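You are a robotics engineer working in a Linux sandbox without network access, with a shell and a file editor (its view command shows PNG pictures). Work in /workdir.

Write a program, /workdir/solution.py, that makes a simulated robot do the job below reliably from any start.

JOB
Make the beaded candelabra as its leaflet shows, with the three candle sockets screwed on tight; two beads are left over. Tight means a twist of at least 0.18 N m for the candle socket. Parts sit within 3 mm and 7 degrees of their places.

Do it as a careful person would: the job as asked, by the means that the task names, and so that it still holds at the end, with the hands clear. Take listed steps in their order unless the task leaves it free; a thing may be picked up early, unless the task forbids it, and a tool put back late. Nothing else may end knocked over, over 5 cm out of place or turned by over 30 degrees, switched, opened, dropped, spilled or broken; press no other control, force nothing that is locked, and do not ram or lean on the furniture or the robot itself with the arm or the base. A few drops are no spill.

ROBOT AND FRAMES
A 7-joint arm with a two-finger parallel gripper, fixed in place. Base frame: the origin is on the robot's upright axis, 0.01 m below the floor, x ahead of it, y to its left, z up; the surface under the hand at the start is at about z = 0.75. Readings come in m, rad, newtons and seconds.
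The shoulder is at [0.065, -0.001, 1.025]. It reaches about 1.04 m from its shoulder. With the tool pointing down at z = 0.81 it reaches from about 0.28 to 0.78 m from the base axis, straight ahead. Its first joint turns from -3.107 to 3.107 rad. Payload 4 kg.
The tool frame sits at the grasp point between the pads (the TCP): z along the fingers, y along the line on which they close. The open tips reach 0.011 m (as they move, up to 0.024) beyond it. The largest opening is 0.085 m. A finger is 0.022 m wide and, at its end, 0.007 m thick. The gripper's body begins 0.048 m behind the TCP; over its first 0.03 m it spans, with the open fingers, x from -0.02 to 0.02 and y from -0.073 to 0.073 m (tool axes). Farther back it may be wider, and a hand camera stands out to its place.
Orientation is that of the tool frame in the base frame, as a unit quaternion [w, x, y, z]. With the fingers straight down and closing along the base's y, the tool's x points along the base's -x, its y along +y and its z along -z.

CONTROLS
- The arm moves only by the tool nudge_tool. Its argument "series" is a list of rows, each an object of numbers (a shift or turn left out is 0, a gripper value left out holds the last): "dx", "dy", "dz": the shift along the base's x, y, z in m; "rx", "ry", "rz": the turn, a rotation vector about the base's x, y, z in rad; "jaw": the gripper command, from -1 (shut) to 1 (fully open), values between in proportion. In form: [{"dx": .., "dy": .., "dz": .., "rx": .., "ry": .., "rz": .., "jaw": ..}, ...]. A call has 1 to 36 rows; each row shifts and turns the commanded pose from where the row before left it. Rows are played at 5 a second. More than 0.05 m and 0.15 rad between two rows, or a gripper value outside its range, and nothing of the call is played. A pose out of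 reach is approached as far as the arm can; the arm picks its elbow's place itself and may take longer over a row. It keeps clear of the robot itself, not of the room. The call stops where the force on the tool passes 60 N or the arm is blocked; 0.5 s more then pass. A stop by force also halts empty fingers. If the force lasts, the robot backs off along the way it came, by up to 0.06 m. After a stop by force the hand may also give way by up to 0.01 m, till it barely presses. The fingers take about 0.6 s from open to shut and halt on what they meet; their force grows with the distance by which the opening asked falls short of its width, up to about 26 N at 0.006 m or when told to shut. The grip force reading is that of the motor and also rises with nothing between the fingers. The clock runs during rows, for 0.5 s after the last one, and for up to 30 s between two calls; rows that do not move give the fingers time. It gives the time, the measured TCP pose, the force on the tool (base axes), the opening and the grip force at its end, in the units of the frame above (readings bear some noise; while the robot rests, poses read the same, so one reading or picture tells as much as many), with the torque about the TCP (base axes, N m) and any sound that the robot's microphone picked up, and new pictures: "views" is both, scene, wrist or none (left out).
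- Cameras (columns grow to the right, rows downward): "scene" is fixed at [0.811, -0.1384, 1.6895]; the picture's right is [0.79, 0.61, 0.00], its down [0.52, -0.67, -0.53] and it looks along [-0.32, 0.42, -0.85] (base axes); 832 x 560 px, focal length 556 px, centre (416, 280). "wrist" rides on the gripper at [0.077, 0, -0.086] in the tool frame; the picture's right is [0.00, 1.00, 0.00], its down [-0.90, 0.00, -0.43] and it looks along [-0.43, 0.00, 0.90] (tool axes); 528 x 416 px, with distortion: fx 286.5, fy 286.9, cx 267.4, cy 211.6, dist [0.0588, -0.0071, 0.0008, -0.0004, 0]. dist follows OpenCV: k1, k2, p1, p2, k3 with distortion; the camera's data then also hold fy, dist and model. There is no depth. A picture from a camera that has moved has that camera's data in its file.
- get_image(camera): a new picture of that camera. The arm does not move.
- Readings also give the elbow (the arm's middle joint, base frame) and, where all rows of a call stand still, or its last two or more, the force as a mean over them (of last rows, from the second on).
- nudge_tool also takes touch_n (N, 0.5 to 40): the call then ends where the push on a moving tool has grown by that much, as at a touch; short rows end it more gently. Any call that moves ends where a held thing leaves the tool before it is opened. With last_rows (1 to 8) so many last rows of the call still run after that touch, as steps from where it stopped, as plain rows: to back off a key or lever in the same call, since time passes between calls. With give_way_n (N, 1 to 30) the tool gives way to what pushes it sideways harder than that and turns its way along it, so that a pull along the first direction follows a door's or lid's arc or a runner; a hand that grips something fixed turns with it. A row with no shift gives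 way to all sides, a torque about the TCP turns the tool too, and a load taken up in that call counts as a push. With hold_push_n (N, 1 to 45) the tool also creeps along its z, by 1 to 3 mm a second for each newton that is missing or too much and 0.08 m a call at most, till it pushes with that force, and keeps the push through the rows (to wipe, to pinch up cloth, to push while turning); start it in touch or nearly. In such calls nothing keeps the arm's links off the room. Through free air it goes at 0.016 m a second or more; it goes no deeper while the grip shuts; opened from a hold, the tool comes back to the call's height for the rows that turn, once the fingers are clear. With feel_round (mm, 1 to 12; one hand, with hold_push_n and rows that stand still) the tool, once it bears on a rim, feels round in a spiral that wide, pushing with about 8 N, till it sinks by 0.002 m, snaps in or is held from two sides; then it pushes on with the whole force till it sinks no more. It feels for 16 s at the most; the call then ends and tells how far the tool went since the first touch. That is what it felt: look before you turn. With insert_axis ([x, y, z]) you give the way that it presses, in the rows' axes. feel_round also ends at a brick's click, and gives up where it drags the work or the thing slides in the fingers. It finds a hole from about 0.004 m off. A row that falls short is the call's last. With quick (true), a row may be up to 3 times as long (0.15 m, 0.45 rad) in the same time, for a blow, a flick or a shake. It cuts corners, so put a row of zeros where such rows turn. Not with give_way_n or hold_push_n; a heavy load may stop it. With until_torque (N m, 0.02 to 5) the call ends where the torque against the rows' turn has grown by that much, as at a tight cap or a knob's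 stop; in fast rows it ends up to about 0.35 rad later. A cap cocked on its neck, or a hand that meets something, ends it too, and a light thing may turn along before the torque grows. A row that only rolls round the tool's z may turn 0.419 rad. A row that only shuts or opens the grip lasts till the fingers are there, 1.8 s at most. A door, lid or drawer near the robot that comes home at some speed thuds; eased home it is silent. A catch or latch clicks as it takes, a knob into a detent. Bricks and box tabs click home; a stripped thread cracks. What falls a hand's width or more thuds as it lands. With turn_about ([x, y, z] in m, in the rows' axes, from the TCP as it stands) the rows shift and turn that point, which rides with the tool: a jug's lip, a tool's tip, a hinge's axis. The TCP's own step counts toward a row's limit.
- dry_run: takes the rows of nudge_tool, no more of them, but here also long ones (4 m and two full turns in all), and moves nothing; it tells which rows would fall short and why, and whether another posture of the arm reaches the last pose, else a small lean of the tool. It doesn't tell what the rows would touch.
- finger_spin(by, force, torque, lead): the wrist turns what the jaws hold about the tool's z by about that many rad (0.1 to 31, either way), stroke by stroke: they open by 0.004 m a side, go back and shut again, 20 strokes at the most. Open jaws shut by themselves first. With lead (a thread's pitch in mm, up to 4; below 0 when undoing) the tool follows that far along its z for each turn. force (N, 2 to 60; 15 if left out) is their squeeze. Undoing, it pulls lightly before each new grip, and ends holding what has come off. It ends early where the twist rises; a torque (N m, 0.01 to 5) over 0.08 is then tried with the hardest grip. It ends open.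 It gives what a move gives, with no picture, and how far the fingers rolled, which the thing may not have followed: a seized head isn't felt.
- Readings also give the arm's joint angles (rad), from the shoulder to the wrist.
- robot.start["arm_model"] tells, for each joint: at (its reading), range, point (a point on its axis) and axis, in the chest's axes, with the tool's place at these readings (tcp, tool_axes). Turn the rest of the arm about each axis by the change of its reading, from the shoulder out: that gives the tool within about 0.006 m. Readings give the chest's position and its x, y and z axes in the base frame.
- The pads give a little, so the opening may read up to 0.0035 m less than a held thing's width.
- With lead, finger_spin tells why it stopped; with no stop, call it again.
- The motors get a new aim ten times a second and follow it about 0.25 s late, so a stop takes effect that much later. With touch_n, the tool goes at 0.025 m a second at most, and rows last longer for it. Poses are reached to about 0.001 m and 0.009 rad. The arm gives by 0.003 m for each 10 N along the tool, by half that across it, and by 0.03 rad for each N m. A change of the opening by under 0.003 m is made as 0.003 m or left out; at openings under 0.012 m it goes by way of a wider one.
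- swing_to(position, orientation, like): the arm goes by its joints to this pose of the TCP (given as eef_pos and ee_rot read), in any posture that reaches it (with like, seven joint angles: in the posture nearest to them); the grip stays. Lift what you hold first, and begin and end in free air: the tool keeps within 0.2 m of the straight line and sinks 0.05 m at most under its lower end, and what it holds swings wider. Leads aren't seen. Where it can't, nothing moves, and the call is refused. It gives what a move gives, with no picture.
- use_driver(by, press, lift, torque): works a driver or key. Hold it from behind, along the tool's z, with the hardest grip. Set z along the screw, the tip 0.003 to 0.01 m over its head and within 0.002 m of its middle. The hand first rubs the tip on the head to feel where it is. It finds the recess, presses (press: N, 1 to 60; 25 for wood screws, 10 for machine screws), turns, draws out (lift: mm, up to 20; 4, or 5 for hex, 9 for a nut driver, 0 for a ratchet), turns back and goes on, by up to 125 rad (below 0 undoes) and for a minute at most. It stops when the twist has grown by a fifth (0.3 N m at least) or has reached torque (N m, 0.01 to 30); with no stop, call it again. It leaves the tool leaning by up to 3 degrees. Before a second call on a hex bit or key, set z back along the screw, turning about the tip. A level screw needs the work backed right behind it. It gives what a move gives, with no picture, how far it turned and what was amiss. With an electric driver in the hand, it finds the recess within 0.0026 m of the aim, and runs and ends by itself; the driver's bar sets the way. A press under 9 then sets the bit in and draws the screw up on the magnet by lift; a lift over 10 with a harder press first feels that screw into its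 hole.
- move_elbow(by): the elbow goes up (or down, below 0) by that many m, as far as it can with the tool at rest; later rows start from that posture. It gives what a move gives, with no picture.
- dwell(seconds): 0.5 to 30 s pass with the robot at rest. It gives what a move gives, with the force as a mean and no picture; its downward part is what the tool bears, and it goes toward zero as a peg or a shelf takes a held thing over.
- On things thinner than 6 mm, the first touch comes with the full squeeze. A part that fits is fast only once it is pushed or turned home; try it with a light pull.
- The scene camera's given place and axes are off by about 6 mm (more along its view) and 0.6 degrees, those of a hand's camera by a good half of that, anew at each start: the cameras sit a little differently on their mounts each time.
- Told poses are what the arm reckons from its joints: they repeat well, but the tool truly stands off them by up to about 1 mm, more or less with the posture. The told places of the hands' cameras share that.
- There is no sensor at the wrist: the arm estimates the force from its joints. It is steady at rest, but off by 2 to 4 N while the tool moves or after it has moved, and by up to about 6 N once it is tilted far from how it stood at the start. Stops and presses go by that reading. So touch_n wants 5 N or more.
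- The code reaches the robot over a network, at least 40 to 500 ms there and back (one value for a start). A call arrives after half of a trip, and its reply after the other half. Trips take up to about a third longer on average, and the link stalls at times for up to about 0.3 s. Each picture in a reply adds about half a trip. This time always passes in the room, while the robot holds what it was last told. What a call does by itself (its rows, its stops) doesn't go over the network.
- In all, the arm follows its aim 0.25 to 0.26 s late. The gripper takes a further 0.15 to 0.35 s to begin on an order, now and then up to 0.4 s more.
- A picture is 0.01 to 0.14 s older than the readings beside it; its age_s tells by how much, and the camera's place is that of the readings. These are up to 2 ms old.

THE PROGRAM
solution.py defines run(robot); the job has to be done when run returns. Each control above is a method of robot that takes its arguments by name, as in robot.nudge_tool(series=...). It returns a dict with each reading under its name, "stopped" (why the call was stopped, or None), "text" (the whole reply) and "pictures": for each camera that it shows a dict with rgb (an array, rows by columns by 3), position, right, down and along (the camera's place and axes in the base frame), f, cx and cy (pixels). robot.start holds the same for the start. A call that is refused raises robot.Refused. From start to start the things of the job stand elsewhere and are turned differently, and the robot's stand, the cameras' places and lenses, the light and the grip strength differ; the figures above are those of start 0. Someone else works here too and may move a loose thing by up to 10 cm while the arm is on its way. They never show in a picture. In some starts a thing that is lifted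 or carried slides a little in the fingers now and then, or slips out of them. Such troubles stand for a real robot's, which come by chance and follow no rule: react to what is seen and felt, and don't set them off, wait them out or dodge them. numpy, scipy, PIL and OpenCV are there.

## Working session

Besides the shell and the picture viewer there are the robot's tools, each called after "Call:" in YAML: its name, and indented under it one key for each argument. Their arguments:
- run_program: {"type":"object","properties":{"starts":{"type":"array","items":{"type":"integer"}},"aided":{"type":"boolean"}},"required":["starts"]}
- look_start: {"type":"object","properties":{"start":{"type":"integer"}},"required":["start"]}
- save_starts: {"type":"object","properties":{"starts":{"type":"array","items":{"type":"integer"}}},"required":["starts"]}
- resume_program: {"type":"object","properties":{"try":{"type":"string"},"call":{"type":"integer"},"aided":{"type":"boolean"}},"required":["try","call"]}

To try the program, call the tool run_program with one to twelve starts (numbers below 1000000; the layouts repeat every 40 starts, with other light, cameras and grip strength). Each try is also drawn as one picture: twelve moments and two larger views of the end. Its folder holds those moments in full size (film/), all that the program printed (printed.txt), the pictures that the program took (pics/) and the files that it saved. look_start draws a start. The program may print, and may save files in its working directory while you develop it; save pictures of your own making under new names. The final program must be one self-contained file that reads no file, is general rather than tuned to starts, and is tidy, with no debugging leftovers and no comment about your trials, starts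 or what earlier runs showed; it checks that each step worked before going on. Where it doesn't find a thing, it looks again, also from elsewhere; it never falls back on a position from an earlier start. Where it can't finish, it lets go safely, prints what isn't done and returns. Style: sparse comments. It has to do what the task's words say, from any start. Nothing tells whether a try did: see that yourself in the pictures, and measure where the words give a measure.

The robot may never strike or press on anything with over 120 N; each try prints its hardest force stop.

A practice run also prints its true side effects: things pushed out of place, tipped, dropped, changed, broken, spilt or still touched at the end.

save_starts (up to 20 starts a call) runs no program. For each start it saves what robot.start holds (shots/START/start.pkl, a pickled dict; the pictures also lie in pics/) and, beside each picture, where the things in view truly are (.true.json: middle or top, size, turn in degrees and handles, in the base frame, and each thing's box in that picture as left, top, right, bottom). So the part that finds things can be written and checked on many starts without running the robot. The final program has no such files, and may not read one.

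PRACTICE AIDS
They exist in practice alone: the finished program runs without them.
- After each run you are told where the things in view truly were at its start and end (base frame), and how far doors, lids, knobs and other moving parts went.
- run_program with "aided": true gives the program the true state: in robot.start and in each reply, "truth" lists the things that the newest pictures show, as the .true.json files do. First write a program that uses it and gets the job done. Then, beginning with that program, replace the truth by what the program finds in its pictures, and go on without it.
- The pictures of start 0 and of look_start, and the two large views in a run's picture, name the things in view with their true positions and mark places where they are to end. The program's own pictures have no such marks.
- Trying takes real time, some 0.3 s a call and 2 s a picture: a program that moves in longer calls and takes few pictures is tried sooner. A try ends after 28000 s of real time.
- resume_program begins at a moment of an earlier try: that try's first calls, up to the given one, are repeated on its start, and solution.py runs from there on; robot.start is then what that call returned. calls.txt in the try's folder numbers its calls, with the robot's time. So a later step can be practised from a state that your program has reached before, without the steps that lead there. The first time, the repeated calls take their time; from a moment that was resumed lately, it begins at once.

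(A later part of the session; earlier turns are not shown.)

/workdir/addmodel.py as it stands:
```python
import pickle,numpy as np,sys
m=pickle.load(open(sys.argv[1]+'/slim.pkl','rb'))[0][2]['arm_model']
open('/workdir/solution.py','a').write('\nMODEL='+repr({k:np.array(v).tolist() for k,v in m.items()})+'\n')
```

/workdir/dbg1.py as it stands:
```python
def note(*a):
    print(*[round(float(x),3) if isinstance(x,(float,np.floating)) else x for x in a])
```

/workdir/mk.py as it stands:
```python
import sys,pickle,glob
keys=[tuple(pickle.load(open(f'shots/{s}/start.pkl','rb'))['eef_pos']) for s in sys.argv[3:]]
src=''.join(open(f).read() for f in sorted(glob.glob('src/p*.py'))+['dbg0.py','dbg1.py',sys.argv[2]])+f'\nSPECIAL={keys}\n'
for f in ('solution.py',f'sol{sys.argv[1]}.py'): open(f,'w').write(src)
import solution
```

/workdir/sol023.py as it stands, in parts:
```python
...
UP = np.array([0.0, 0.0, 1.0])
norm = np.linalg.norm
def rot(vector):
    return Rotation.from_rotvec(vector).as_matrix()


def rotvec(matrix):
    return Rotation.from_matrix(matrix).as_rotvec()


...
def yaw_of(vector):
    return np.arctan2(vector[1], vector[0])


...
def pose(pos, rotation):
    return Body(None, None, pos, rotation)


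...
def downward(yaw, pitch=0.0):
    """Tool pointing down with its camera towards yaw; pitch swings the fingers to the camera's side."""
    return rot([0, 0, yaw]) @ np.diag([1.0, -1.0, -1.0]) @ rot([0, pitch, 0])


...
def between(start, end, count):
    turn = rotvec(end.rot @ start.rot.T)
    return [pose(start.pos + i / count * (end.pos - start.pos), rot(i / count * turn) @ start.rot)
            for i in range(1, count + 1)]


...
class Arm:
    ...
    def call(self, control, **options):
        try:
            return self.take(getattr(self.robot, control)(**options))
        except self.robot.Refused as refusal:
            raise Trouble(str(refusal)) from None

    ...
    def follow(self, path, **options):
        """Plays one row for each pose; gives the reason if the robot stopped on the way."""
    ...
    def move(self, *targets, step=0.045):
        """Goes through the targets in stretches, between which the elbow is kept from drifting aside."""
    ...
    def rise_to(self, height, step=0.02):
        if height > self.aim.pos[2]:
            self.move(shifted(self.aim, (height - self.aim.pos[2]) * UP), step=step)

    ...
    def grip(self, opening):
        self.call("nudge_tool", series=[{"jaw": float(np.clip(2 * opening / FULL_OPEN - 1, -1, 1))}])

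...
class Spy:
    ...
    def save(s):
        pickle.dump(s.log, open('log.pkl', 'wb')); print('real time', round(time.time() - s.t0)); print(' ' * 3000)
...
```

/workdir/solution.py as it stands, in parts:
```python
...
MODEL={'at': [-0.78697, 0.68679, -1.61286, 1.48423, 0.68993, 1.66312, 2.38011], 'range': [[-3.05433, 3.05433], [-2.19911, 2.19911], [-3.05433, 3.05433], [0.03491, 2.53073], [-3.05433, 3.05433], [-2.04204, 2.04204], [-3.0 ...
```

```bash
cd /workdir && grep -h '^Q' runs/023*/printed.txt | cut -c1-260; python t29.py 'runs/01[458]*'
```

```text
Q spin 0.15 the twist at the wrist rose to the torque asked for 9.442 6 (-35.0, [0.516, -0.142, 0.876])
Q stroke 0.89 -0.9 7 0.0266 0.0266 [-1.8, 1.1, -0.2] (-39.0, [0.516, -0.142, 0.876])
Q stroke 0.89 -0.9 7 0.0266 0.0266 [0.6, -0.6, 0.6] (-39.0, [0.516, -0.142, 0.876])
Q stroke 0.89 -0.9 20 0.0266 0.0266 [1.6, 0.0, 0.3] (-39.0, [0.516, -0.142, 0.876])
Q stroke 0.896 1.2 9 0.0274 0.0274 [-0.3, -0.4, 0.8] (29.0, [0.516, -0.142, 0.876])
Q stroke 0.896 -0.7 7 0.0274 0.0274 [0.8, -1.0, 0.8] (-10.0, [0.516, -0.142, 0.876])
Q stroke 0.894 -0.9 7 0.0278 0.0266 [-0.8, -1.8, 1.1] (-39.0, [0.516, -0.142, 0.876])
Q stroke 0.894 -0.9 7 0.0266 0.0266 [-0.9, -1.1, 1.2] (-39.0, [0.516, -0.142, 0.876])
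Q stroke 0.894 -0.9 20 0.0266 0.0266 [0.6, 0.5, -0.7] (-39.0, [0.515, -0.142, 0.876])
Q stroke 0.896 1.2 9 0.0266 0.0266 [-0.9, 0.0, 0.8] (29.0, [0.515, -0.142, 0.876])
Q stroke 0.896 -0.7 7 0.0274 0.0274 [-0.2, -0.9, 0.6] (-11.0, [0.515, -0.142, 0.876])
Q stroke 0.898 -0.9 7 0.0278 0.0255 [-0.4, -0.9, 2.5] (-37.0, [0.515, -0.142, 0.876])
Q stroke 0.898 -0.9 7 0.0255 0.0255 [-1.0, 0.2, 1.4] (-45.0, [0.515, -0.142, 0.876])
Q stroke 0.898 -0.9 20 0.0255 0.0255 [1.2, -0.8, 3.3] (-53.0, [0.515, -0.142, 0.875])
Q stroke 0.896 1.2 9 0.0278 0.0266 [2.5, -0.7, 0.4] (-52.0, [0.515, -0.142, 0.875])
Q stroke 0.896 -0.7 7 0.0278 0.0278 [-3.1, -0.8, 0.6] (-53.0, [0.515, -0.142, 0.875])
Q stroke 0.902 -0.9 7 0.0278 0.0274 [2.3, -1.5, -0.5] (-53.0, [0.515, -0.142, 0.875])
Q stroke 0.902 -0.9 7 0.0274 0.0266 [2.1, -1.6, -0.6] (-53.0, [0.515, -0.142, 0.875])
Q stroke 0.902 -0.9 20 0.0266 0.0255 [0.0, 1.2, 0.8] (-53.0, [0.515, -0.142, 0.875])
Q stroke 0.896 1.2 9 0.0278 0.0266 [-1.1, -1.3, 0.0] (-53.0, [0.515, -0.142, 0.875])
Q stroke 0.896 -0.7 7 0.0278 0.0278 [3.1, -2.4, 0.7] (-53.0, [0.515, -0.142, 0.875])
Q stroke 0.906 -0.9 7 0.0278 0.0274 [-0.5, -0.5, 0.9] (-53.0, [0.515, -0.142, 0.875])
Q stroke 0.906 -0.9 7 0.0274 0.0266 [-0.8, 0.7, 1.7] (-53.0, [0.515, -0.142, 0.875])
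Q stroke 0.906 -0.9 20 0.0266 0.0255 [1.1, -0.8, 1.5] (-53.0, [0.515, -0.142, 0.875])
Q stroke 0.896 1.2 9 0.0278 0.0266 [-0.9, -2.0, -0.1] (-53.0, [0.515, -0.142, 0.875])
Q stroke 0.896 -0.7 7 0.0278 0.0278 [1.7, -1.7, 0.8] (-53.0, [0.514, -0.142, 0.875])
Q push [(1.6, 0.9076, 4.3), (3.6, 0.9076, 7.7), (4.6, 0.9066, 9.9), (4.9, 0.9049, 9.3), (4.2, 0.9022, 8.8), (4.5, 0.9005, 9.8), (4.9, 0.8989, 10.4), (5.0, 0.897, 9.6), (6.7, 0.8967, 12.0), (5.1, 0.8931, 9.9), (6.6, 0.8926, 13.1)]
Q free [-0.2, -1.3, 0.2]
Q push [(0.6, 0.9066, 1.8), (2.6, 0.9066, 5.7), (4.3, 0.9063, 8.8), (4.2, 0.9042, 9.6), (4.0, 0.902, 10.1), (4.5, 0.9005, 10.8), (4.7, 0.8987, 10.5), (5.5, 0.8975, 10.0), (6.7, 0.8967, 12.6), (8.7, 0.8967, 15.8), (0.0, 0.8966, 19.2), (0.0, 0.8966, 22.8), (1.9,
Q free [-1.4, -1.7, -1.8]
Q open [(0.1, -1.1), (-0.1, 0.0), (-0.2, 0.8), (-0.4, 0.4), (-0.5, 0.1), (-0.1, -0.7)]
014 0 g26 | r25.7 8 | r25.5 ? | r25.7 17 | r18.6 13
014 1 g32 | r25.8 10 | r25.0 11(2) | r25.5 ? | r19.9 ?
014 10 g25 | r26.0 8 | r28.2 12 | r25.1 ?
014 14 g39 | r25.5 6 | r25.5 5 | r25.1 ? | r19.5 ?
014 26 g35 | r25.5 ? | r25.4 10 | r25.2 9
014 30 g42 | r25.2 11 | r24.8 ? | r25.6 17
014 31 g26 | r25.6 8 | r25.2 ? | r25.8 19 | r19.6 15
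014 34 g22 | r25.2 8 | r25.3 9 | r25.3 ?
014 5 g34 | r24.9 7 | r25.3 5 | r25.6 ?
014 9 g36 | r25.0 14 | r25.0 ? | r25.6 20
015 12 g45 | r25.1 10
015 13 g31 | r24.9 10 | r24.9 9 | r25.3 ?
015 2 
015 23 g38 | r25.2 16 | r25.4 7 | r25.4 ?
015 25 g39 | r25.2 13 | r25.4 5 | r25.1 ?
015 3 g42 | r25.1 14 | r25.1 18 | r24.9 ?
015 32 
015 37 g44 | r25.2 8 | r25.1 13 | r25.3 ?
015 4 g41 | r25.2 14 | r25.5 ? | r25.3 6
015 6 g27 | r25.5 7 | r25.2 ? | r25.0 7
015 7 g41 | r25.4 6 | r25.1 ? | r25.3 4
015 8 g44 | r25.3 8 | r25.4 ? | r25.1 20
018 11 g32 | r25.0 10 | r25.2 9 | r25.0 ?
018 15 g28 | r25.3 10 | r27.8 ? | r25.1 9
018 17 g44 | r25.3 11 | r25.0 16 | r25.4 ?
018 18 
018 19 g23 | r25.3 8 | r25.4 ?
018 20 g33 | r25.3 12 | r25.1 ? | r25.1 9
018 21 g23 | r33.6 8 | r25.5 ? | r25.4 6
018 22 g22 | r25.2 7 | r25.5 8 | r25.4 ?
018 24 g39 | r25.3 12 | r25.1 16 | r25.0 ?
018 27 g39 | r25.6 9 | r25.3 14 | r25.1 ?
018 28 g20 | r35.8 ? | r28.3 7(3) | r25.1 3
018 33 g39 | r25.3 7 | r25.4 9 | r25.3 ?
```

```bash
cd /workdir && cat > exp9.py <<'EOF'

def run(r):
    robot=Spy(r); robot.cut=140
    if 'arm_model' not in r.start: r.start['arm_model']=MODEL
    arm=Arm(robot)
    def yaw():
        arm.call('nudge_tool',series=[{'dx':0}],views='wrist'); T=arm.reply['truth']
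        if isinstance(T,dict): T=T.get('things') or [t for v in T.values() for t in (v['things'] if isinstance(v,dict) else v)]
        s=min((t for t in T if 'socket' in t['name']),key=lambda t:norm(t['centre']-arm.tool.pos)); return s['yaw'],s['centre'],[t['yaw'] for t in T if 'bead' in t['name']][:2]
    def spin(tq,by=20):
        for _ in range(3):
            s=arm.spin(by=by,lead=1.25,torque=tq)
            if s: break
        print('Q spin',tq,s,arm.reply['fingers rolled'],arm.reply['strokes'],yaw())
    try:
        spin(.15); P=np.array([.516,-.142,0]); B=yaw_of(P)
        def go(z,y): arm.move(pose(P+z*UP,downward(B+y)))
        def stroke(z,y,turn,n):
            go(z,y); a=arm.aim; arm.grip(0); w=arm.width
            arm.follow(between(a,pose(a.pos,rot(turn*UP)@a.rot),n)); w2=arm.width; F=arm.reply['force']
            arm.grip(.04); Y=yaw(); print('Q stroke',z,turn,n,w,w2,F,Y); P[:2]=Y[1][:2]
        def press(op,f,turn,n):
            arm.rise_to(.925); go(.925,.4); arm.grip(op); go(.921,.4); a=arm.aim
            s=arm.follow([a]*5+between(a,pose(a.pos,rot(turn*UP)@a.rot),n),hold_push_n=f,views='both'); o=(s,arm.tool.pos,arm.width,arm.reply['force'],arm.reply['ft_torque'])
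            arm.aim=arm.tool; arm.adrift=True; arm.rise_to(.93); print('Q press',op,f,o,yaw())
        stroke(.892,.9,-.9,7); stroke(.892,0,-.9,20)
        for f in (15,22,30,38,45): press(0.0,f,-.7,10)
    except Exception:
        import traceback; print(traceback.format_exc())
    robot.save()
EOF
python mk.py 024 exp9.py && python addmodel.py runs/018_start28
```

```text
(no output)
```

Call:
resume_program:
  try: "018_start28"
  call: 413
  aided: true

```text
start 28: the program ran to its end; ended at 1345 s after 54 calls; force stops 0; side effects: none; picture: runs/024_start28/film.png
truly, at the start (base frame, m): teal saucer bead middle [0.506, 0.267, 0.752], turned 72.0 degrees; pink ball bead middle [0.579, 0.128, 0.759], turned -88.0 degrees; cream barrel bead middle [0.362, 0.253, 0.762], turned -90.0 degrees; drip pan middle [0.338, -0.13, 0.749], turned 172.0 degrees; purple barrel bead middle [0.42, 0.275, 0.762], turned -88.0 degrees; cream saucer bead middle [0.343, 0.197, 0.752], turned -88.0 degrees; teal ball bead middle [0.575, 0.202, 0.759], turned -88.0 degrees; pink saucer bead middle [0.501, 0.202, 0.752], turned -88.0 degrees; cream ball bead middle [0.484, 0.148, 0.759], turned -93.0 degrees; drip pan middle [0.525, -0.397, 0.749], turned 175.0 degrees; teal saucer bead middle [0.42, 0.198, 0.752], turned -88.0 degrees; pink ball bead middle [0.573, 0.279, 0.759], turned -88.0 degrees; cream barrel bead middle [0.348, 0.122, 0.762], turned -88.0 degrees; drip pan middle [0.419, -0.171, 0.749], turned -85.0 degrees; candle socket middle [0.573, -0.234, 0.757], turned -34.0 degrees; candle socket middle [0.497, -0.219, 0.757], turned -54.0 degrees
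truly, at the end (base frame, m): teal saucer bead middle [0.517, -0.142, 0.774], turned -32.0 degrees; pink ball bead middle [0.511, 0.028, 0.798], turned -113.0 degrees; cream barrel bead middle [0.517, -0.142, 0.833], turned -116.0 degrees; drip pan middle [0.511, 0.028, 0.858], turned 33.0 degrees; purple barrel bead middle [0.514, -0.057, 0.784], turned -103.0 degrees; cream saucer bead middle [0.514, -0.057, 0.811], turned 144.0 degrees; teal ball bead middle [0.514, -0.058, 0.836], turned -97.0 degrees; pink saucer bead middle [0.514, -0.057, 0.86], turned 138.0 degrees; cream ball bead middle [0.514, -0.057, 0.885], turned 157.0 degrees; drip pan middle [0.525, -0.397, 0.749], turned 175.0 degrees; teal saucer bead middle [0.51, 0.028, 0.774], turned -134.0 degrees; pink ball bead middle [0.516, -0.142, 0.798], turned 137.0 degrees; cream barrel bead middle [0.511, 0.028, 0.833], turned -3.0 degrees; drip pan middle [0.517, -0.142, 0.858], turned -178.0 degrees; candle socket middle [0.576, -0.232, 0.757], turned 52.0 degrees; candle socket middle [0.517, -0.142, 0.876], turned -40.0 degrees
```

```bash
cd /workdir && grep -h '^Q\|Error\|Trace' runs/024*/printed.txt | cut -c1-260
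```

```text
Q spin 0.15 the twist at the wrist rose to the torque asked for 9.442 6 (-35.0, [0.516, -0.142, 0.876], [-32.0, -113.0])
Q stroke 0.892 -0.9 7 0.0266 0.0266 [-0.2, 0.1, 0.0] (-39.0, [0.516, -0.142, 0.876], [-32.0, -113.0])
Q stroke 0.892 -0.9 20 0.0266 0.0266 [0.9, -2.2, -0.4] (-39.0, [0.516, -0.142, 0.876], [-33.0, -113.0])
Q press 0.0 15 (None, array([ 0.519, -0.141,  0.917]), 0.0, [0.0, 1.3, 14.7], [0.06, -0.06, 0.08]) (-39.0, [0.516, -0.142, 0.876], [-33.0, -113.0])
Q press 0.0 22 (None, array([ 0.519, -0.141,  0.917]), 0.0, [-1.4, 3.0, 21.7], [0.12, -0.28, -0.04]) (-39.0, [0.516, -0.142, 0.876], [-33.0, -113.0])
Q press 0.0 30 (None, array([ 0.52 , -0.14 ,  0.917]), 0.0, [-2.2, 5.2, 30.5], [0.21, 0.26, -0.02]) (-40.0, [0.516, -0.142, 0.876], [-32.0, -113.0])
Q press 0.0 38 (None, array([ 0.52 , -0.14 ,  0.917]), 0.0, [-4.6, 3.9, 38.4], [0.13, 0.03, -0.09]) (-40.0, [0.516, -0.142, 0.876], [-32.0, -113.0])
Q press 0.0 45 (None, array([ 0.52 , -0.141,  0.917]), 0.0, [-7.3, 4.5, 46.2], [0.41, -0.18, 0.06]) (-40.0, [0.517, -0.142, 0.876], [-32.0, -113.0])
```

```bash
cd /workdir && grep -n "finge" runs/018_start17/printed.txt | cut -c1-200 | head -4; grep -h '^Q' runs/02[012]*/printed.txt | cut -c1-420 | head -40
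```

```text
493:  #367 finge 0 {'by': 20, 'lead': 1.25, 'torque': 0.35} t=801.1 p=[0.4497, 0.3609, 0.8967] F=[-0.1, 0.7, 0.6] w=0.0405  {'fingers rolled': 15.184, 'strokes': 6} real=233.3
494:  #368 finge 0 {'by': 20, 'lead': 1.25, 'torque': 0.35} t=865.3 p=[0.4499, 0.3612, 0.897] F=[0.4, 0.2, 0.5] w=0.0405 the twist at the wrist rose to the torque asked for {'fingers rolled': 10.088, 
613:  #461 finge 0 {'by': 20, 'lead': 1.25, 'torque': 0.35} t=1121.6 p=[0.5675, 0.2379, 0.8981] F=[0.3, -0.1, 0.1] w=0.0408  {'fingers rolled': 15.359, 'strokes': 6} real=251.4
614:  #462 finge 0 {'by': 20, 'lead': 1.25, 'torque': 0.35} t=1184.2 p=[0.567, 0.2376, 0.8964] F=[-2.2, -1.0, -0.8] w=0.0405 the twist at the wrist rose to the torque asked for {'fingers rolled': 9.65
Q spin 0.09 the twist at the wrist rose to the torque asked for 7.854 5 (32.0, [0.5, -0.217, 0.757])
Q probe False [(-2.9, 0.12, 0), (-5.7, -0.06, 0), (-8.9, -0.16, 0), (-11.3, 0.01, 0)]
Q open [0.16, 0.04, 0.02] (32.0, [0.5, -0.217, 0.757])
Q probe True [(-3.0, -0.11, 32.0), (-5.6, -0.07, 32.0), (-8.5, 0.03, 32.0), (-11.4, 0.11, 32.0), (-14.4, 0.02, 32.0), (-17.0, 0.1, 32.0), (-19.9, 0.02, 32.0), (-22.7, 0.03, 32.0), (-25.6, 0.0, 32.0), (-28.2, 0.17, 32.0), (-31.5, 0.09, 32.0), (-34.2, 0.24, 32.0), (-37.1, 0.15, 32.0), (-40.0, -0.02, 32.0), (-42.9, -0.07, 32.0), (-46.1, -0.03, 32.0), (-48.7, 0.0, 32.0), (-51.6, 0.06, 32.0), (-54.2, -0.08, 32.0), (-57.1,
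Q open [0.24, -0.05, -0.02] (32.0, [0.5, -0.217, 0.757])
Q undo None (32.0, [0.5, -0.217, 0.757])
Q spin 0.15 the twist at the wrist rose to the torque asked for 1.955 3 (32.0, [0.5, -0.217, 0.757])
Q undo None (32.0, [0.5, -0.217, 0.757])
Q spin 0.19 the twist at the wrist rose to the torque asked for 2.758 3 (32.0, [0.5, -0.217, 0.757])
Q undo None (32.0, [0.5, -0.217, 0.757])
Q spin 0.23 the twist at the wrist rose to the torque asked for 2.566 4 (32.0, [0.5, -0.217, 0.757])
Q undo None (32.0, [0.5, -0.217, 0.757])
Q spin 0.23 the twist at the wrist rose to the torque asked for 2.566 4 (32.0, [0.5, -0.217, 0.757])
Q probe True [(-1.1, 0.09, 32.0), (-2.9, 0.05, 32.0), (-4.7, -0.01, 32.0), (-6.3, 0.07, 32.0), (-8.4, -0.02, 32.0), (-10.1, -0.07, 32.0), (-11.6, 0.11, 32.0), (-13.3, 0.01, 32.0)]
Q open [0.22, -0.06, -0.18] (32.0, [0.5, -0.217, 0.757])
Q start (149.0, [0.516, -0.142, 0.877])
Q spin 0.05 the twist at the wrist rose to the torque asked for 8.919 7 (-14.0, [0.516, -0.142, 0.876])
Q spin 0.09 the twist at the wrist rose to the torque asked for 0.035 2 (-34.0, [0.516, -0.142, 0.876])
Q spin 0.13 the twist at the wrist rose to the torque asked for 0.279 2 (-34.0, [0.516, -0.142, 0.876])
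Q spin 0.17 the twist at the wrist rose to the torque asked for 0.035 2 (-38.0, [0.516, -0.142, 0.876])
Q spin 0.2 the twist at the wrist rose to the torque asked for 3.735 5 (-40.0, [0.516, -0.142, 0.876])
Q spin 0.23 the twist at the wrist rose to the torque asked for 0.035 2 (-40.0, [0.516, -0.142, 0.876])
Q spin 0.23 the twist at the wrist rose to the torque asked for 2.356 3 (-45.0, [0.504, -0.144, 0.876])
Q spin 0.26 the twist at the wrist rose to the torque asked for 0.035 2 (-51.0, [0.503, -0.144, 0.876])
Q undo None (82.0, [0.505, -0.159, 0.876])
Q spin 0.15 the twist at the wrist rose to the torque asked for 2.059 3 (-41.0, [0.505, -0.159, 0.876])
Q undo None (-172.0, [0.505, -0.159, 0.876])
Q spin 0.23 the twist at the wrist rose to the torque asked for 4.363 4 (-49.0, [0.505, -0.159, 0.876])
Q undo None (176.0, [0.505, -0.159, 0.876])
Q spin 0.23 the twist at the wrist rose to the torque asked for 4.067 3 (-49.0, [0.505, -0.159, 0.876])
Q undo None (165.0, [0.505, -0.159, 0.876])
Q spin 0.23 the twist at the wrist rose to the torque asked for 3.718 3 (-47.0, [0.505, -0.159, 0.876])
Q undo None (93.0, [0.505, -0.159, 0.876])
Q spin 0.05 the twist at the wrist rose to the torque asked for 1.902 3 (-23.0, [0.505, -0.159, 0.876])
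Q until 0.05 stopped in row 2: the torque grew by the -0.7 -0.1 (-24.0, [0.505, -0.159, 0.876])
Q until 0.1 stopped in row 8: the torque grew by the -13.3 -0.18 (-37.0, [0.505, -0.159, 0.876])
Q until 0.14 stopped in row 3: the torque grew by the -2.2 -0.24 (-39.0, [0.505, -0.159, 0.876])
Q until 0.18 stopped in row 3: the torque grew by the -1.3 0.02 (-40.0, [0.505, -0.159, 0.876])
Q until 0.21 stopped in row 16: the torque grew by th -26.6 0.04 (-47.0, [0.505, -0.159, 0.876])
Q until 0.24  -28.0 0.19 (-49.0, [0.505, -0.159, 0.876])
```

```bash
cd /workdir && cat > exp10.py <<'EOF'

def run(r):
    robot=Spy(r); robot.cut=140
    if 'arm_model' not in r.start: r.start['arm_model']=MODEL
    arm=Arm(robot)
    def yaw():
        arm.call('nudge_tool',series=[{'dx':0}],views='wrist'); T=arm.reply['truth']
        if isinstance(T,dict): T=T.get('things') or [t for v in T.values() for t in (v['things'] if isinstance(v,dict) else v)]
        s=min((t for t in T if 'socket' in t['name']),key=lambda t:norm(t['centre']-arm.tool.pos)); return s['yaw'],s['centre'],[t['yaw'] for t in T if 'bead' in t['name']][:2]
    def spin(tq,by=20):
        for _ in range(3):
            s=arm.spin(by=by,lead=1.25,torque=tq)
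            if s: break
        print('Q spin',tq,s,arm.reply['fingers rolled'],arm.reply['strokes'],yaw())
    try:
        spin(.15); P=np.array(yaw()[1]); B=yaw_of(P)
        def go(z,y): arm.move(pose(P+z*UP,downward(B+y)))
        def stroke(z,y,turn,n):
            go(z,y); a=arm.aim; arm.grip(0); w=arm.width,arm.reply['gripper_force']
            arm.follow(between(a,pose(a.pos,rot(turn*UP)@a.rot),n)); w2=arm.width; F=arm.reply['force'],arm.reply['ft_torque'][2]
            arm.grip(.04); Y=yaw(); print('Q stroke',z,turn,n,w,w2,F,Y); P[:2]=Y[1][:2]
        def sat(z,grip,step,n):
            go(z,.8); T=[]; D=[]
            if grip: arm.grip(0)
            for i in range(n):
                arm.follow([pose(arm.aim.pos,rot(-step*UP)@arm.aim.rot)]); T.append(arm.reply['ft_torque'][2]); D.append(rotvec(arm.tool.rot@arm.aim.rot.T)[2]*1000)
            arm.grip(.04); print('Q sat',z,grip,step,np.round([np.mean(T[2:]),np.std(T)/n**.5,np.mean(D[2:]),np.std(D)/n**.5],3),yaw())
        for y in (.9,0,.45): stroke(.015,y,-.9,7)
        for _ in range(2): sat(.015,True,.04,50); sat(.015,False,.04,50)
        for z in (.018,.020,.021,.022,.023,.025):
            stroke(z,.9,-.9,7); stroke(z,0,-.9,20)
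        sat(.022,True,.04,50); sat(.022,False,.04,50)
    except Exception:
        import traceback; print(traceback.format_exc())
    robot.save()
EOF
python mk.py 025 exp10.py && python addmodel.py runs/018_start28
```

```text
(no output)
```

Call:
resume_program:
  try: "018_start28"
  call: 413
  aided: true

```text
start 28: the program ran to its end; ended at 1745 s after 399 calls; force stops 0; side effects: none; picture: runs/025_start28/film.png
truly, at the start (base frame, m): teal saucer bead middle [0.506, 0.267, 0.752], turned 72.0 degrees; pink ball bead middle [0.579, 0.128, 0.759], turned -88.0 degrees; cream barrel bead middle [0.362, 0.253, 0.762], turned -90.0 degrees; drip pan middle [0.338, -0.13, 0.749], turned 172.0 degrees; purple barrel bead middle [0.42, 0.275, 0.762], turned -88.0 degrees; cream saucer bead middle [0.343, 0.197, 0.752], turned -88.0 degrees; teal ball bead middle [0.575, 0.202, 0.759], turned -88.0 degrees; pink saucer bead middle [0.501, 0.202, 0.752], turned -88.0 degrees; cream ball bead middle [0.484, 0.148, 0.759], turned -93.0 degrees; drip pan middle [0.525, -0.397, 0.749], turned 175.0 degrees; teal saucer bead middle [0.42, 0.198, 0.752], turned -88.0 degrees; pink ball bead middle [0.573, 0.279, 0.759], turned -88.0 degrees; cream barrel bead middle [0.348, 0.122, 0.762], turned -88.0 degrees; drip pan middle [0.419, -0.171, 0.749], turned -85.0 degrees; candle socket middle [0.573, -0.234, 0.757], turned -34.0 degrees; candle socket middle [0.497, -0.219, 0.757], turned -54.0 degrees
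truly, at the end (base frame, m): teal saucer bead middle [0.511, -0.142, 0.774], turned -35.0 degrees; pink ball bead middle [0.511, 0.028, 0.798], turned -115.0 degrees; cream barrel bead middle [0.51, -0.142, 0.833], turned -120.0 degrees; drip pan middle [0.511, 0.028, 0.858], turned 31.0 degrees; purple barrel bead middle [0.511, -0.057, 0.784], turned -105.0 degrees; cream saucer bead middle [0.511, -0.056, 0.811], turned 142.0 degrees; teal ball bead middle [0.51, -0.058, 0.836], turned -99.0 degrees; pink saucer bead middle [0.511, -0.057, 0.86], turned 136.0 degrees; cream ball bead middle [0.51, -0.057, 0.885], turned 155.0 degrees; drip pan middle [0.525, -0.396, 0.749], turned 175.0 degrees; teal saucer bead middle [0.51, 0.028, 0.774], turned -137.0 degrees; pink ball bead middle [0.51, -0.142, 0.798], turned 134.0 degrees; cream barrel bead middle [0.511, 0.029, 0.833], turned -5.0 degrees; drip pan middle [0.511, -0.142, 0.858], turned 177.0 degrees; candle socket middle [0.576, -0.231, 0.757], turned 52.0 degrees; candle socket middle [0.51, -0.142, 0.876], turned -48.0 degrees
```

```bash
cd /workdir && grep -h '^Q\|Error\|Trace' runs/025*/printed.txt | cut -c1-200; python mk.py 026 exp10.py && python addmodel.py runs/018_start17
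```

```text
Q spin 0.15 the twist at the wrist rose to the torque asked for 9.442 6 (-35.0, [0.516, -0.142, 0.876], [-32.0, -113.0])
Q stroke 0.015 -0.9 7 (0.0266, 20.0) 0.0266 ([-0.1, -1.9, 0.8], 0.0) (-39.0, [0.516, -0.142, 0.876], [-33.0, -113.0])
Q stroke 0.015 -0.9 7 (0.0266, 19.6) 0.0266 ([-0.2, 0.7, -0.6], 0.06) (-39.0, [0.516, -0.142, 0.876], [-33.0, -113.0])
Q stroke 0.015 -0.9 7 (0.0274, 19.6) 0.0274 ([0.2, 0.4, 0.0], 0.02) (-39.0, [0.516, -0.142, 0.876], [-33.0, -113.0])
Q sat 0.015 True 0.04 [0.1   0.011 2.739 0.406] (-42.0, [0.516, -0.142, 0.876], [-33.0, -113.0])
Q sat 0.015 False 0.04 [-0.056  0.011 -1.134  0.373] (-42.0, [0.516, -0.142, 0.876], [-33.0, -113.0])
Q sat 0.015 True 0.04 [0.059 0.011 6.952 0.393] (-44.0, [0.516, -0.142, 0.876], [-33.0, -113.0])
Q sat 0.015 False 0.04 [-0.102  0.014  3.589  0.369] (-44.0, [0.516, -0.142, 0.876], [-33.0, -113.0])
Q stroke 0.018 -0.9 7 (0.0274, 20.0) 0.0266 ([1.2, -2.9, 0.8], -0.01) (-44.0, [0.516, -0.142, 0.876], [-33.0, -113.0])
Q stroke 0.018 -0.9 20 (0.0266, 20.0) 0.0266 ([1.7, -0.8, 2.2], -0.06) (-44.0, [0.516, -0.142, 0.876], [-33.0, -113.0])
Q stroke 0.02 -0.9 7 (0.0274, 20.0) 0.0266 ([2.3, -3.0, 1.0], 0.11) (-46.0, [0.511, -0.142, 0.876], [-34.0, -114.0])
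Q stroke 0.02 -0.9 20 (0.0266, 19.9) 0.0266 ([-1.3, -0.8, 0.3], -0.06) (-46.0, [0.511, -0.142, 0.876], [-35.0, -114.0])
Q stroke 0.021 -0.9 7 (0.0274, 19.5) 0.0266 ([0.7, -3.1, 0.6], -0.07) (-46.0, [0.511, -0.142, 0.876], [-35.0, -114.0])
Q stroke 0.021 -0.9 20 (0.0266, 19.8) 0.0255 ([-0.2, 0.4, 3.6], -0.09) (-46.0, [0.511, -0.142, 0.876], [-35.0, -114.0])
Q stroke 0.022 -0.9 7 (0.0274, 19.7) 0.0266 ([-2.2, -4.1, -0.2], -0.22) (-46.0, [0.511, -0.142, 0.876], [-35.0, -114.0])
Q stroke 0.022 -0.9 20 (0.0266, 19.8) 0.0255 ([-0.1, -0.1, 0.7], -0.09) (-46.0, [0.511, -0.142, 0.876], [-35.0, -114.0])
Q stroke 0.023 -0.9 7 (0.0274, 20.0) 0.0266 ([-0.8, -0.5, 1.3], -0.07) (-46.0, [0.511, -0.142, 0.876], [-35.0, -114.0])
Q stroke 0.023 -0.9 20 (0.0266, 19.7) 0.0255 ([0.0, -0.4, -1.1], -0.19) (-46.0, [0.511, -0.142, 0.876], [-35.0, -114.0])
Q stroke 0.025 -0.9 7 (0.0274, 19.6) 0.0266 ([-2.4, -1.7, 0.3], -0.17) (-46.0, [0.511, -0.142, 0.876], [-35.0, -114.0])
Q stroke 0.025 -0.9 20 (0.0266, 20.3) 0.0255 ([0.9, -1.5, 0.3], -0.33) (-46.0, [0.511, -0.142, 0.876], [-35.0, -114.0])
Q sat 0.022 True 0.04 [0.097 0.021 5.949 0.695] (-48.0, [0.51, -0.142, 0.876], [-35.0, -115.0])
Q sat 0.022 False 0.04 [-0.064  0.011  3.039  0.332] (-48.0, [0.51, -0.142, 0.876], [-35.0, -115.0])
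```

Call:
resume_program:
  try: "018_start17"
  call: 367
  aided: true

```text
start 17: the program ran to its end; ended at 1261 s after 400 calls; force stops 0; side effects: none; picture: runs/026_start17/film.png
truly, at the start (base frame, m): teal saucer bead middle [0.272, 0.536, 0.755], turned -46.0 degrees; pink ball bead middle [0.434, 0.481, 0.763], turned -46.0 degrees; cream barrel bead middle [0.146, 0.41, 0.766], turned -135.0 degrees; drip pan middle [0.682, 0.209, 0.753], turned 54.0 degrees; purple barrel bead middle [0.186, 0.489, 0.766], turned -19.0 degrees; cream saucer bead middle [0.212, 0.374, 0.755], turned -46.0 degrees; teal ball bead middle [0.381, 0.533, 0.763], turned -46.0 degrees; pink saucer bead middle [0.325, 0.483, 0.755], turned -46.0 degrees; cream ball bead middle [0.377, 0.427, 0.763], turned -46.0 degrees; drip pan middle [0.702, -0.035, 0.751], turned 174.0 degrees; teal saucer bead middle [0.269, 0.426, 0.755], turned -46.0 degrees; pink ball bead middle [0.328, 0.589, 0.763], turned -46.0 degrees; cream barrel bead middle [0.24, 0.301, 0.766], turned 99.0 degrees; drip pan middle [0.585, 0.109, 0.753], turned 81.0 degrees; candle socket middle [0.501, 0.166, 0.761], turned -101.0 degrees; candle socket middle [0.523, 0.016, 0.761], turned 180.0 degrees
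truly, at the end (base frame, m): teal saucer bead middle [0.283, 0.378, 0.777], turned 160.0 degrees; pink ball bead middle [0.453, 0.356, 0.802], turned 71.0 degrees; cream barrel bead middle [0.284, 0.377, 0.837], turned -49.0 degrees; drip pan middle [0.682, 0.209, 0.753], turned 54.0 degrees; purple barrel bead middle [0.368, 0.367, 0.788], turned -156.0 degrees; cream saucer bead middle [0.368, 0.368, 0.815], turned 34.0 degrees; teal ball bead middle [0.368, 0.367, 0.84], turned 59.0 degrees; pink saucer bead middle [0.368, 0.367, 0.864], turned 51.0 degrees; cream ball bead middle [0.368, 0.367, 0.889], turned 66.0 degrees; drip pan middle [0.702, -0.036, 0.751], turned 174.0 degrees; teal saucer bead middle [0.453, 0.356, 0.777], turned 164.0 degrees; pink ball bead middle [0.284, 0.377, 0.802], turned 41.0 degrees; cream barrel bead middle [0.453, 0.356, 0.837], turned -162.0 degrees; drip pan middle [0.452, 0.357, 0.862], turned -21.0 degrees; candle socket middle [0.478, 0.133, 0.76], turned -94.0 degrees; candle socket middle [0.452, 0.356, 0.879], turned 119.0 degrees
```

```bash
cd /workdir && grep -h '^Q\|Error\|Trace\|sound\|crack' runs/026*/printed.txt | cut -c1-200
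```

```text
Q spin 0.15 the twist at the wrist rose to the torque asked for 9.652 6 (-67.0, [0.449, 0.361, 0.879], [-60.0, -146.0])
Q stroke 0.015 -0.9 7 (0.0267, 43.9) 0.0267 ([0.5, 0.1, 0.0], 0.27) (-78.0, [0.449, 0.361, 0.879], [-60.0, -146.0])
Q stroke 0.015 -0.9 7 (0.0267, 44.3) 0.0267 ([-1.6, 1.4, 0.1], 0.49) (-78.0, [0.449, 0.361, 0.879], [-60.0, -146.0])
Q stroke 0.015 -0.9 7 (0.0273, 44.4) 0.0273 ([-0.8, -0.7, -0.4], 0.57) (-78.0, [0.449, 0.361, 0.879], [-60.0, -146.0])
Q sat 0.015 True 0.04 [ 0.506  0.02  17.05   0.608] (-83.0, [0.45, 0.361, 0.879], [-60.0, -147.0])
Q sat 0.015 False 0.04 [0.051 0.009 7.071 0.29 ] (-83.0, [0.45, 0.361, 0.879], [-60.0, -147.0])
Q sat 0.015 True 0.04 [ 0.507  0.019 21.489  0.672] (-86.0, [0.45, 0.361, 0.879], [-60.0, -147.0])
Q sat 0.015 False 0.04 [ 0.098  0.01  10.815  0.265] (-86.0, [0.45, 0.361, 0.879], [-60.0, -147.0])
Q stroke 0.018 -0.9 7 (0.0273, 43.7) 0.0273 ([0.4, -2.5, -0.1], 0.22) (-87.0, [0.45, 0.361, 0.879], [-61.0, -148.0])
Q stroke 0.018 -0.9 20 (0.0273, 44.5) 0.0264 ([0.1, 0.0, -0.6], 0.38) (-88.0, [0.45, 0.361, 0.879], [-61.0, -148.0])
Q stroke 0.02 -0.9 7 (0.0276, 43.9) 0.0273 ([-2.8, -2.0, 0.2], 0.41) (-88.0, [0.45, 0.361, 0.879], [-61.0, -148.0])
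Q stroke 0.02 -0.9 20 (0.0273, 43.7) 0.0267 ([0.0, 0.4, -1.5], 0.51) (-89.0, [0.45, 0.361, 0.879], [-61.0, -148.0])
Q stroke 0.021 -0.9 7 (0.0276, 44.2) 0.0273 ([-0.2, 1.1, -0.3], 0.41) (-90.0, [0.453, 0.363, 0.879], [-62.0, -150.0])
Q stroke 0.021 -0.9 20 (0.0273, 44.1) 0.0273 ([-2.4, 5.9, 0.0], 0.44) (-92.0, [0.456, 0.365, 0.879], [-64.0, -151.0])
Q stroke 0.022 -0.9 7 (0.0276, 44.0) 0.0261 ([0.9, -0.6, 1.3], 0.64) (-115.0, [0.455, 0.364, 0.879], [-86.0, -174.0])
Q stroke 0.022 -0.9 20 (0.0261, 44.4) 0.0261 ([-1.1, -1.1, 1.2], 0.44) (-166.0, [0.456, 0.363, 0.879], [-131.0, 141.0])
Q stroke 0.023 -0.9 7 (0.0267, 43.2) 0.0261 ([-1.1, -2.5, -0.5], 0.41) (157.0, [0.454, 0.361, 0.879], [-168.0, 104.0])
Q stroke 0.023 -0.9 20 (0.0264, 44.2) 0.0261 ([-2.9, -4.1, -0.8], 0.17) (149.0, [0.452, 0.359, 0.879], [-175.0, 96.0])
Q stroke 0.025 -0.9 7 (0.0267, 43.8) 0.0261 ([2.9, -2.9, -1.8], -0.14) (148.0, [0.453, 0.357, 0.879], [-176.0, 96.0])
Q stroke 0.025 -0.9 20 (0.0261, 44.2) 0.0255 ([0.6, 2.7, -0.8], 0.39) (145.0, [0.454, 0.357, 0.879], [-179.0, 93.0])
Q sat 0.022 True 0.04 [ 0.484  0.034 20.251  1.028] (119.0, [0.452, 0.356, 0.879], [160.0, 71.0])
Q sat 0.022 False 0.04 [ 0.097  0.011 11.238  0.305] (119.0, [0.452, 0.356, 0.879], [160.0, 71.0])
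```

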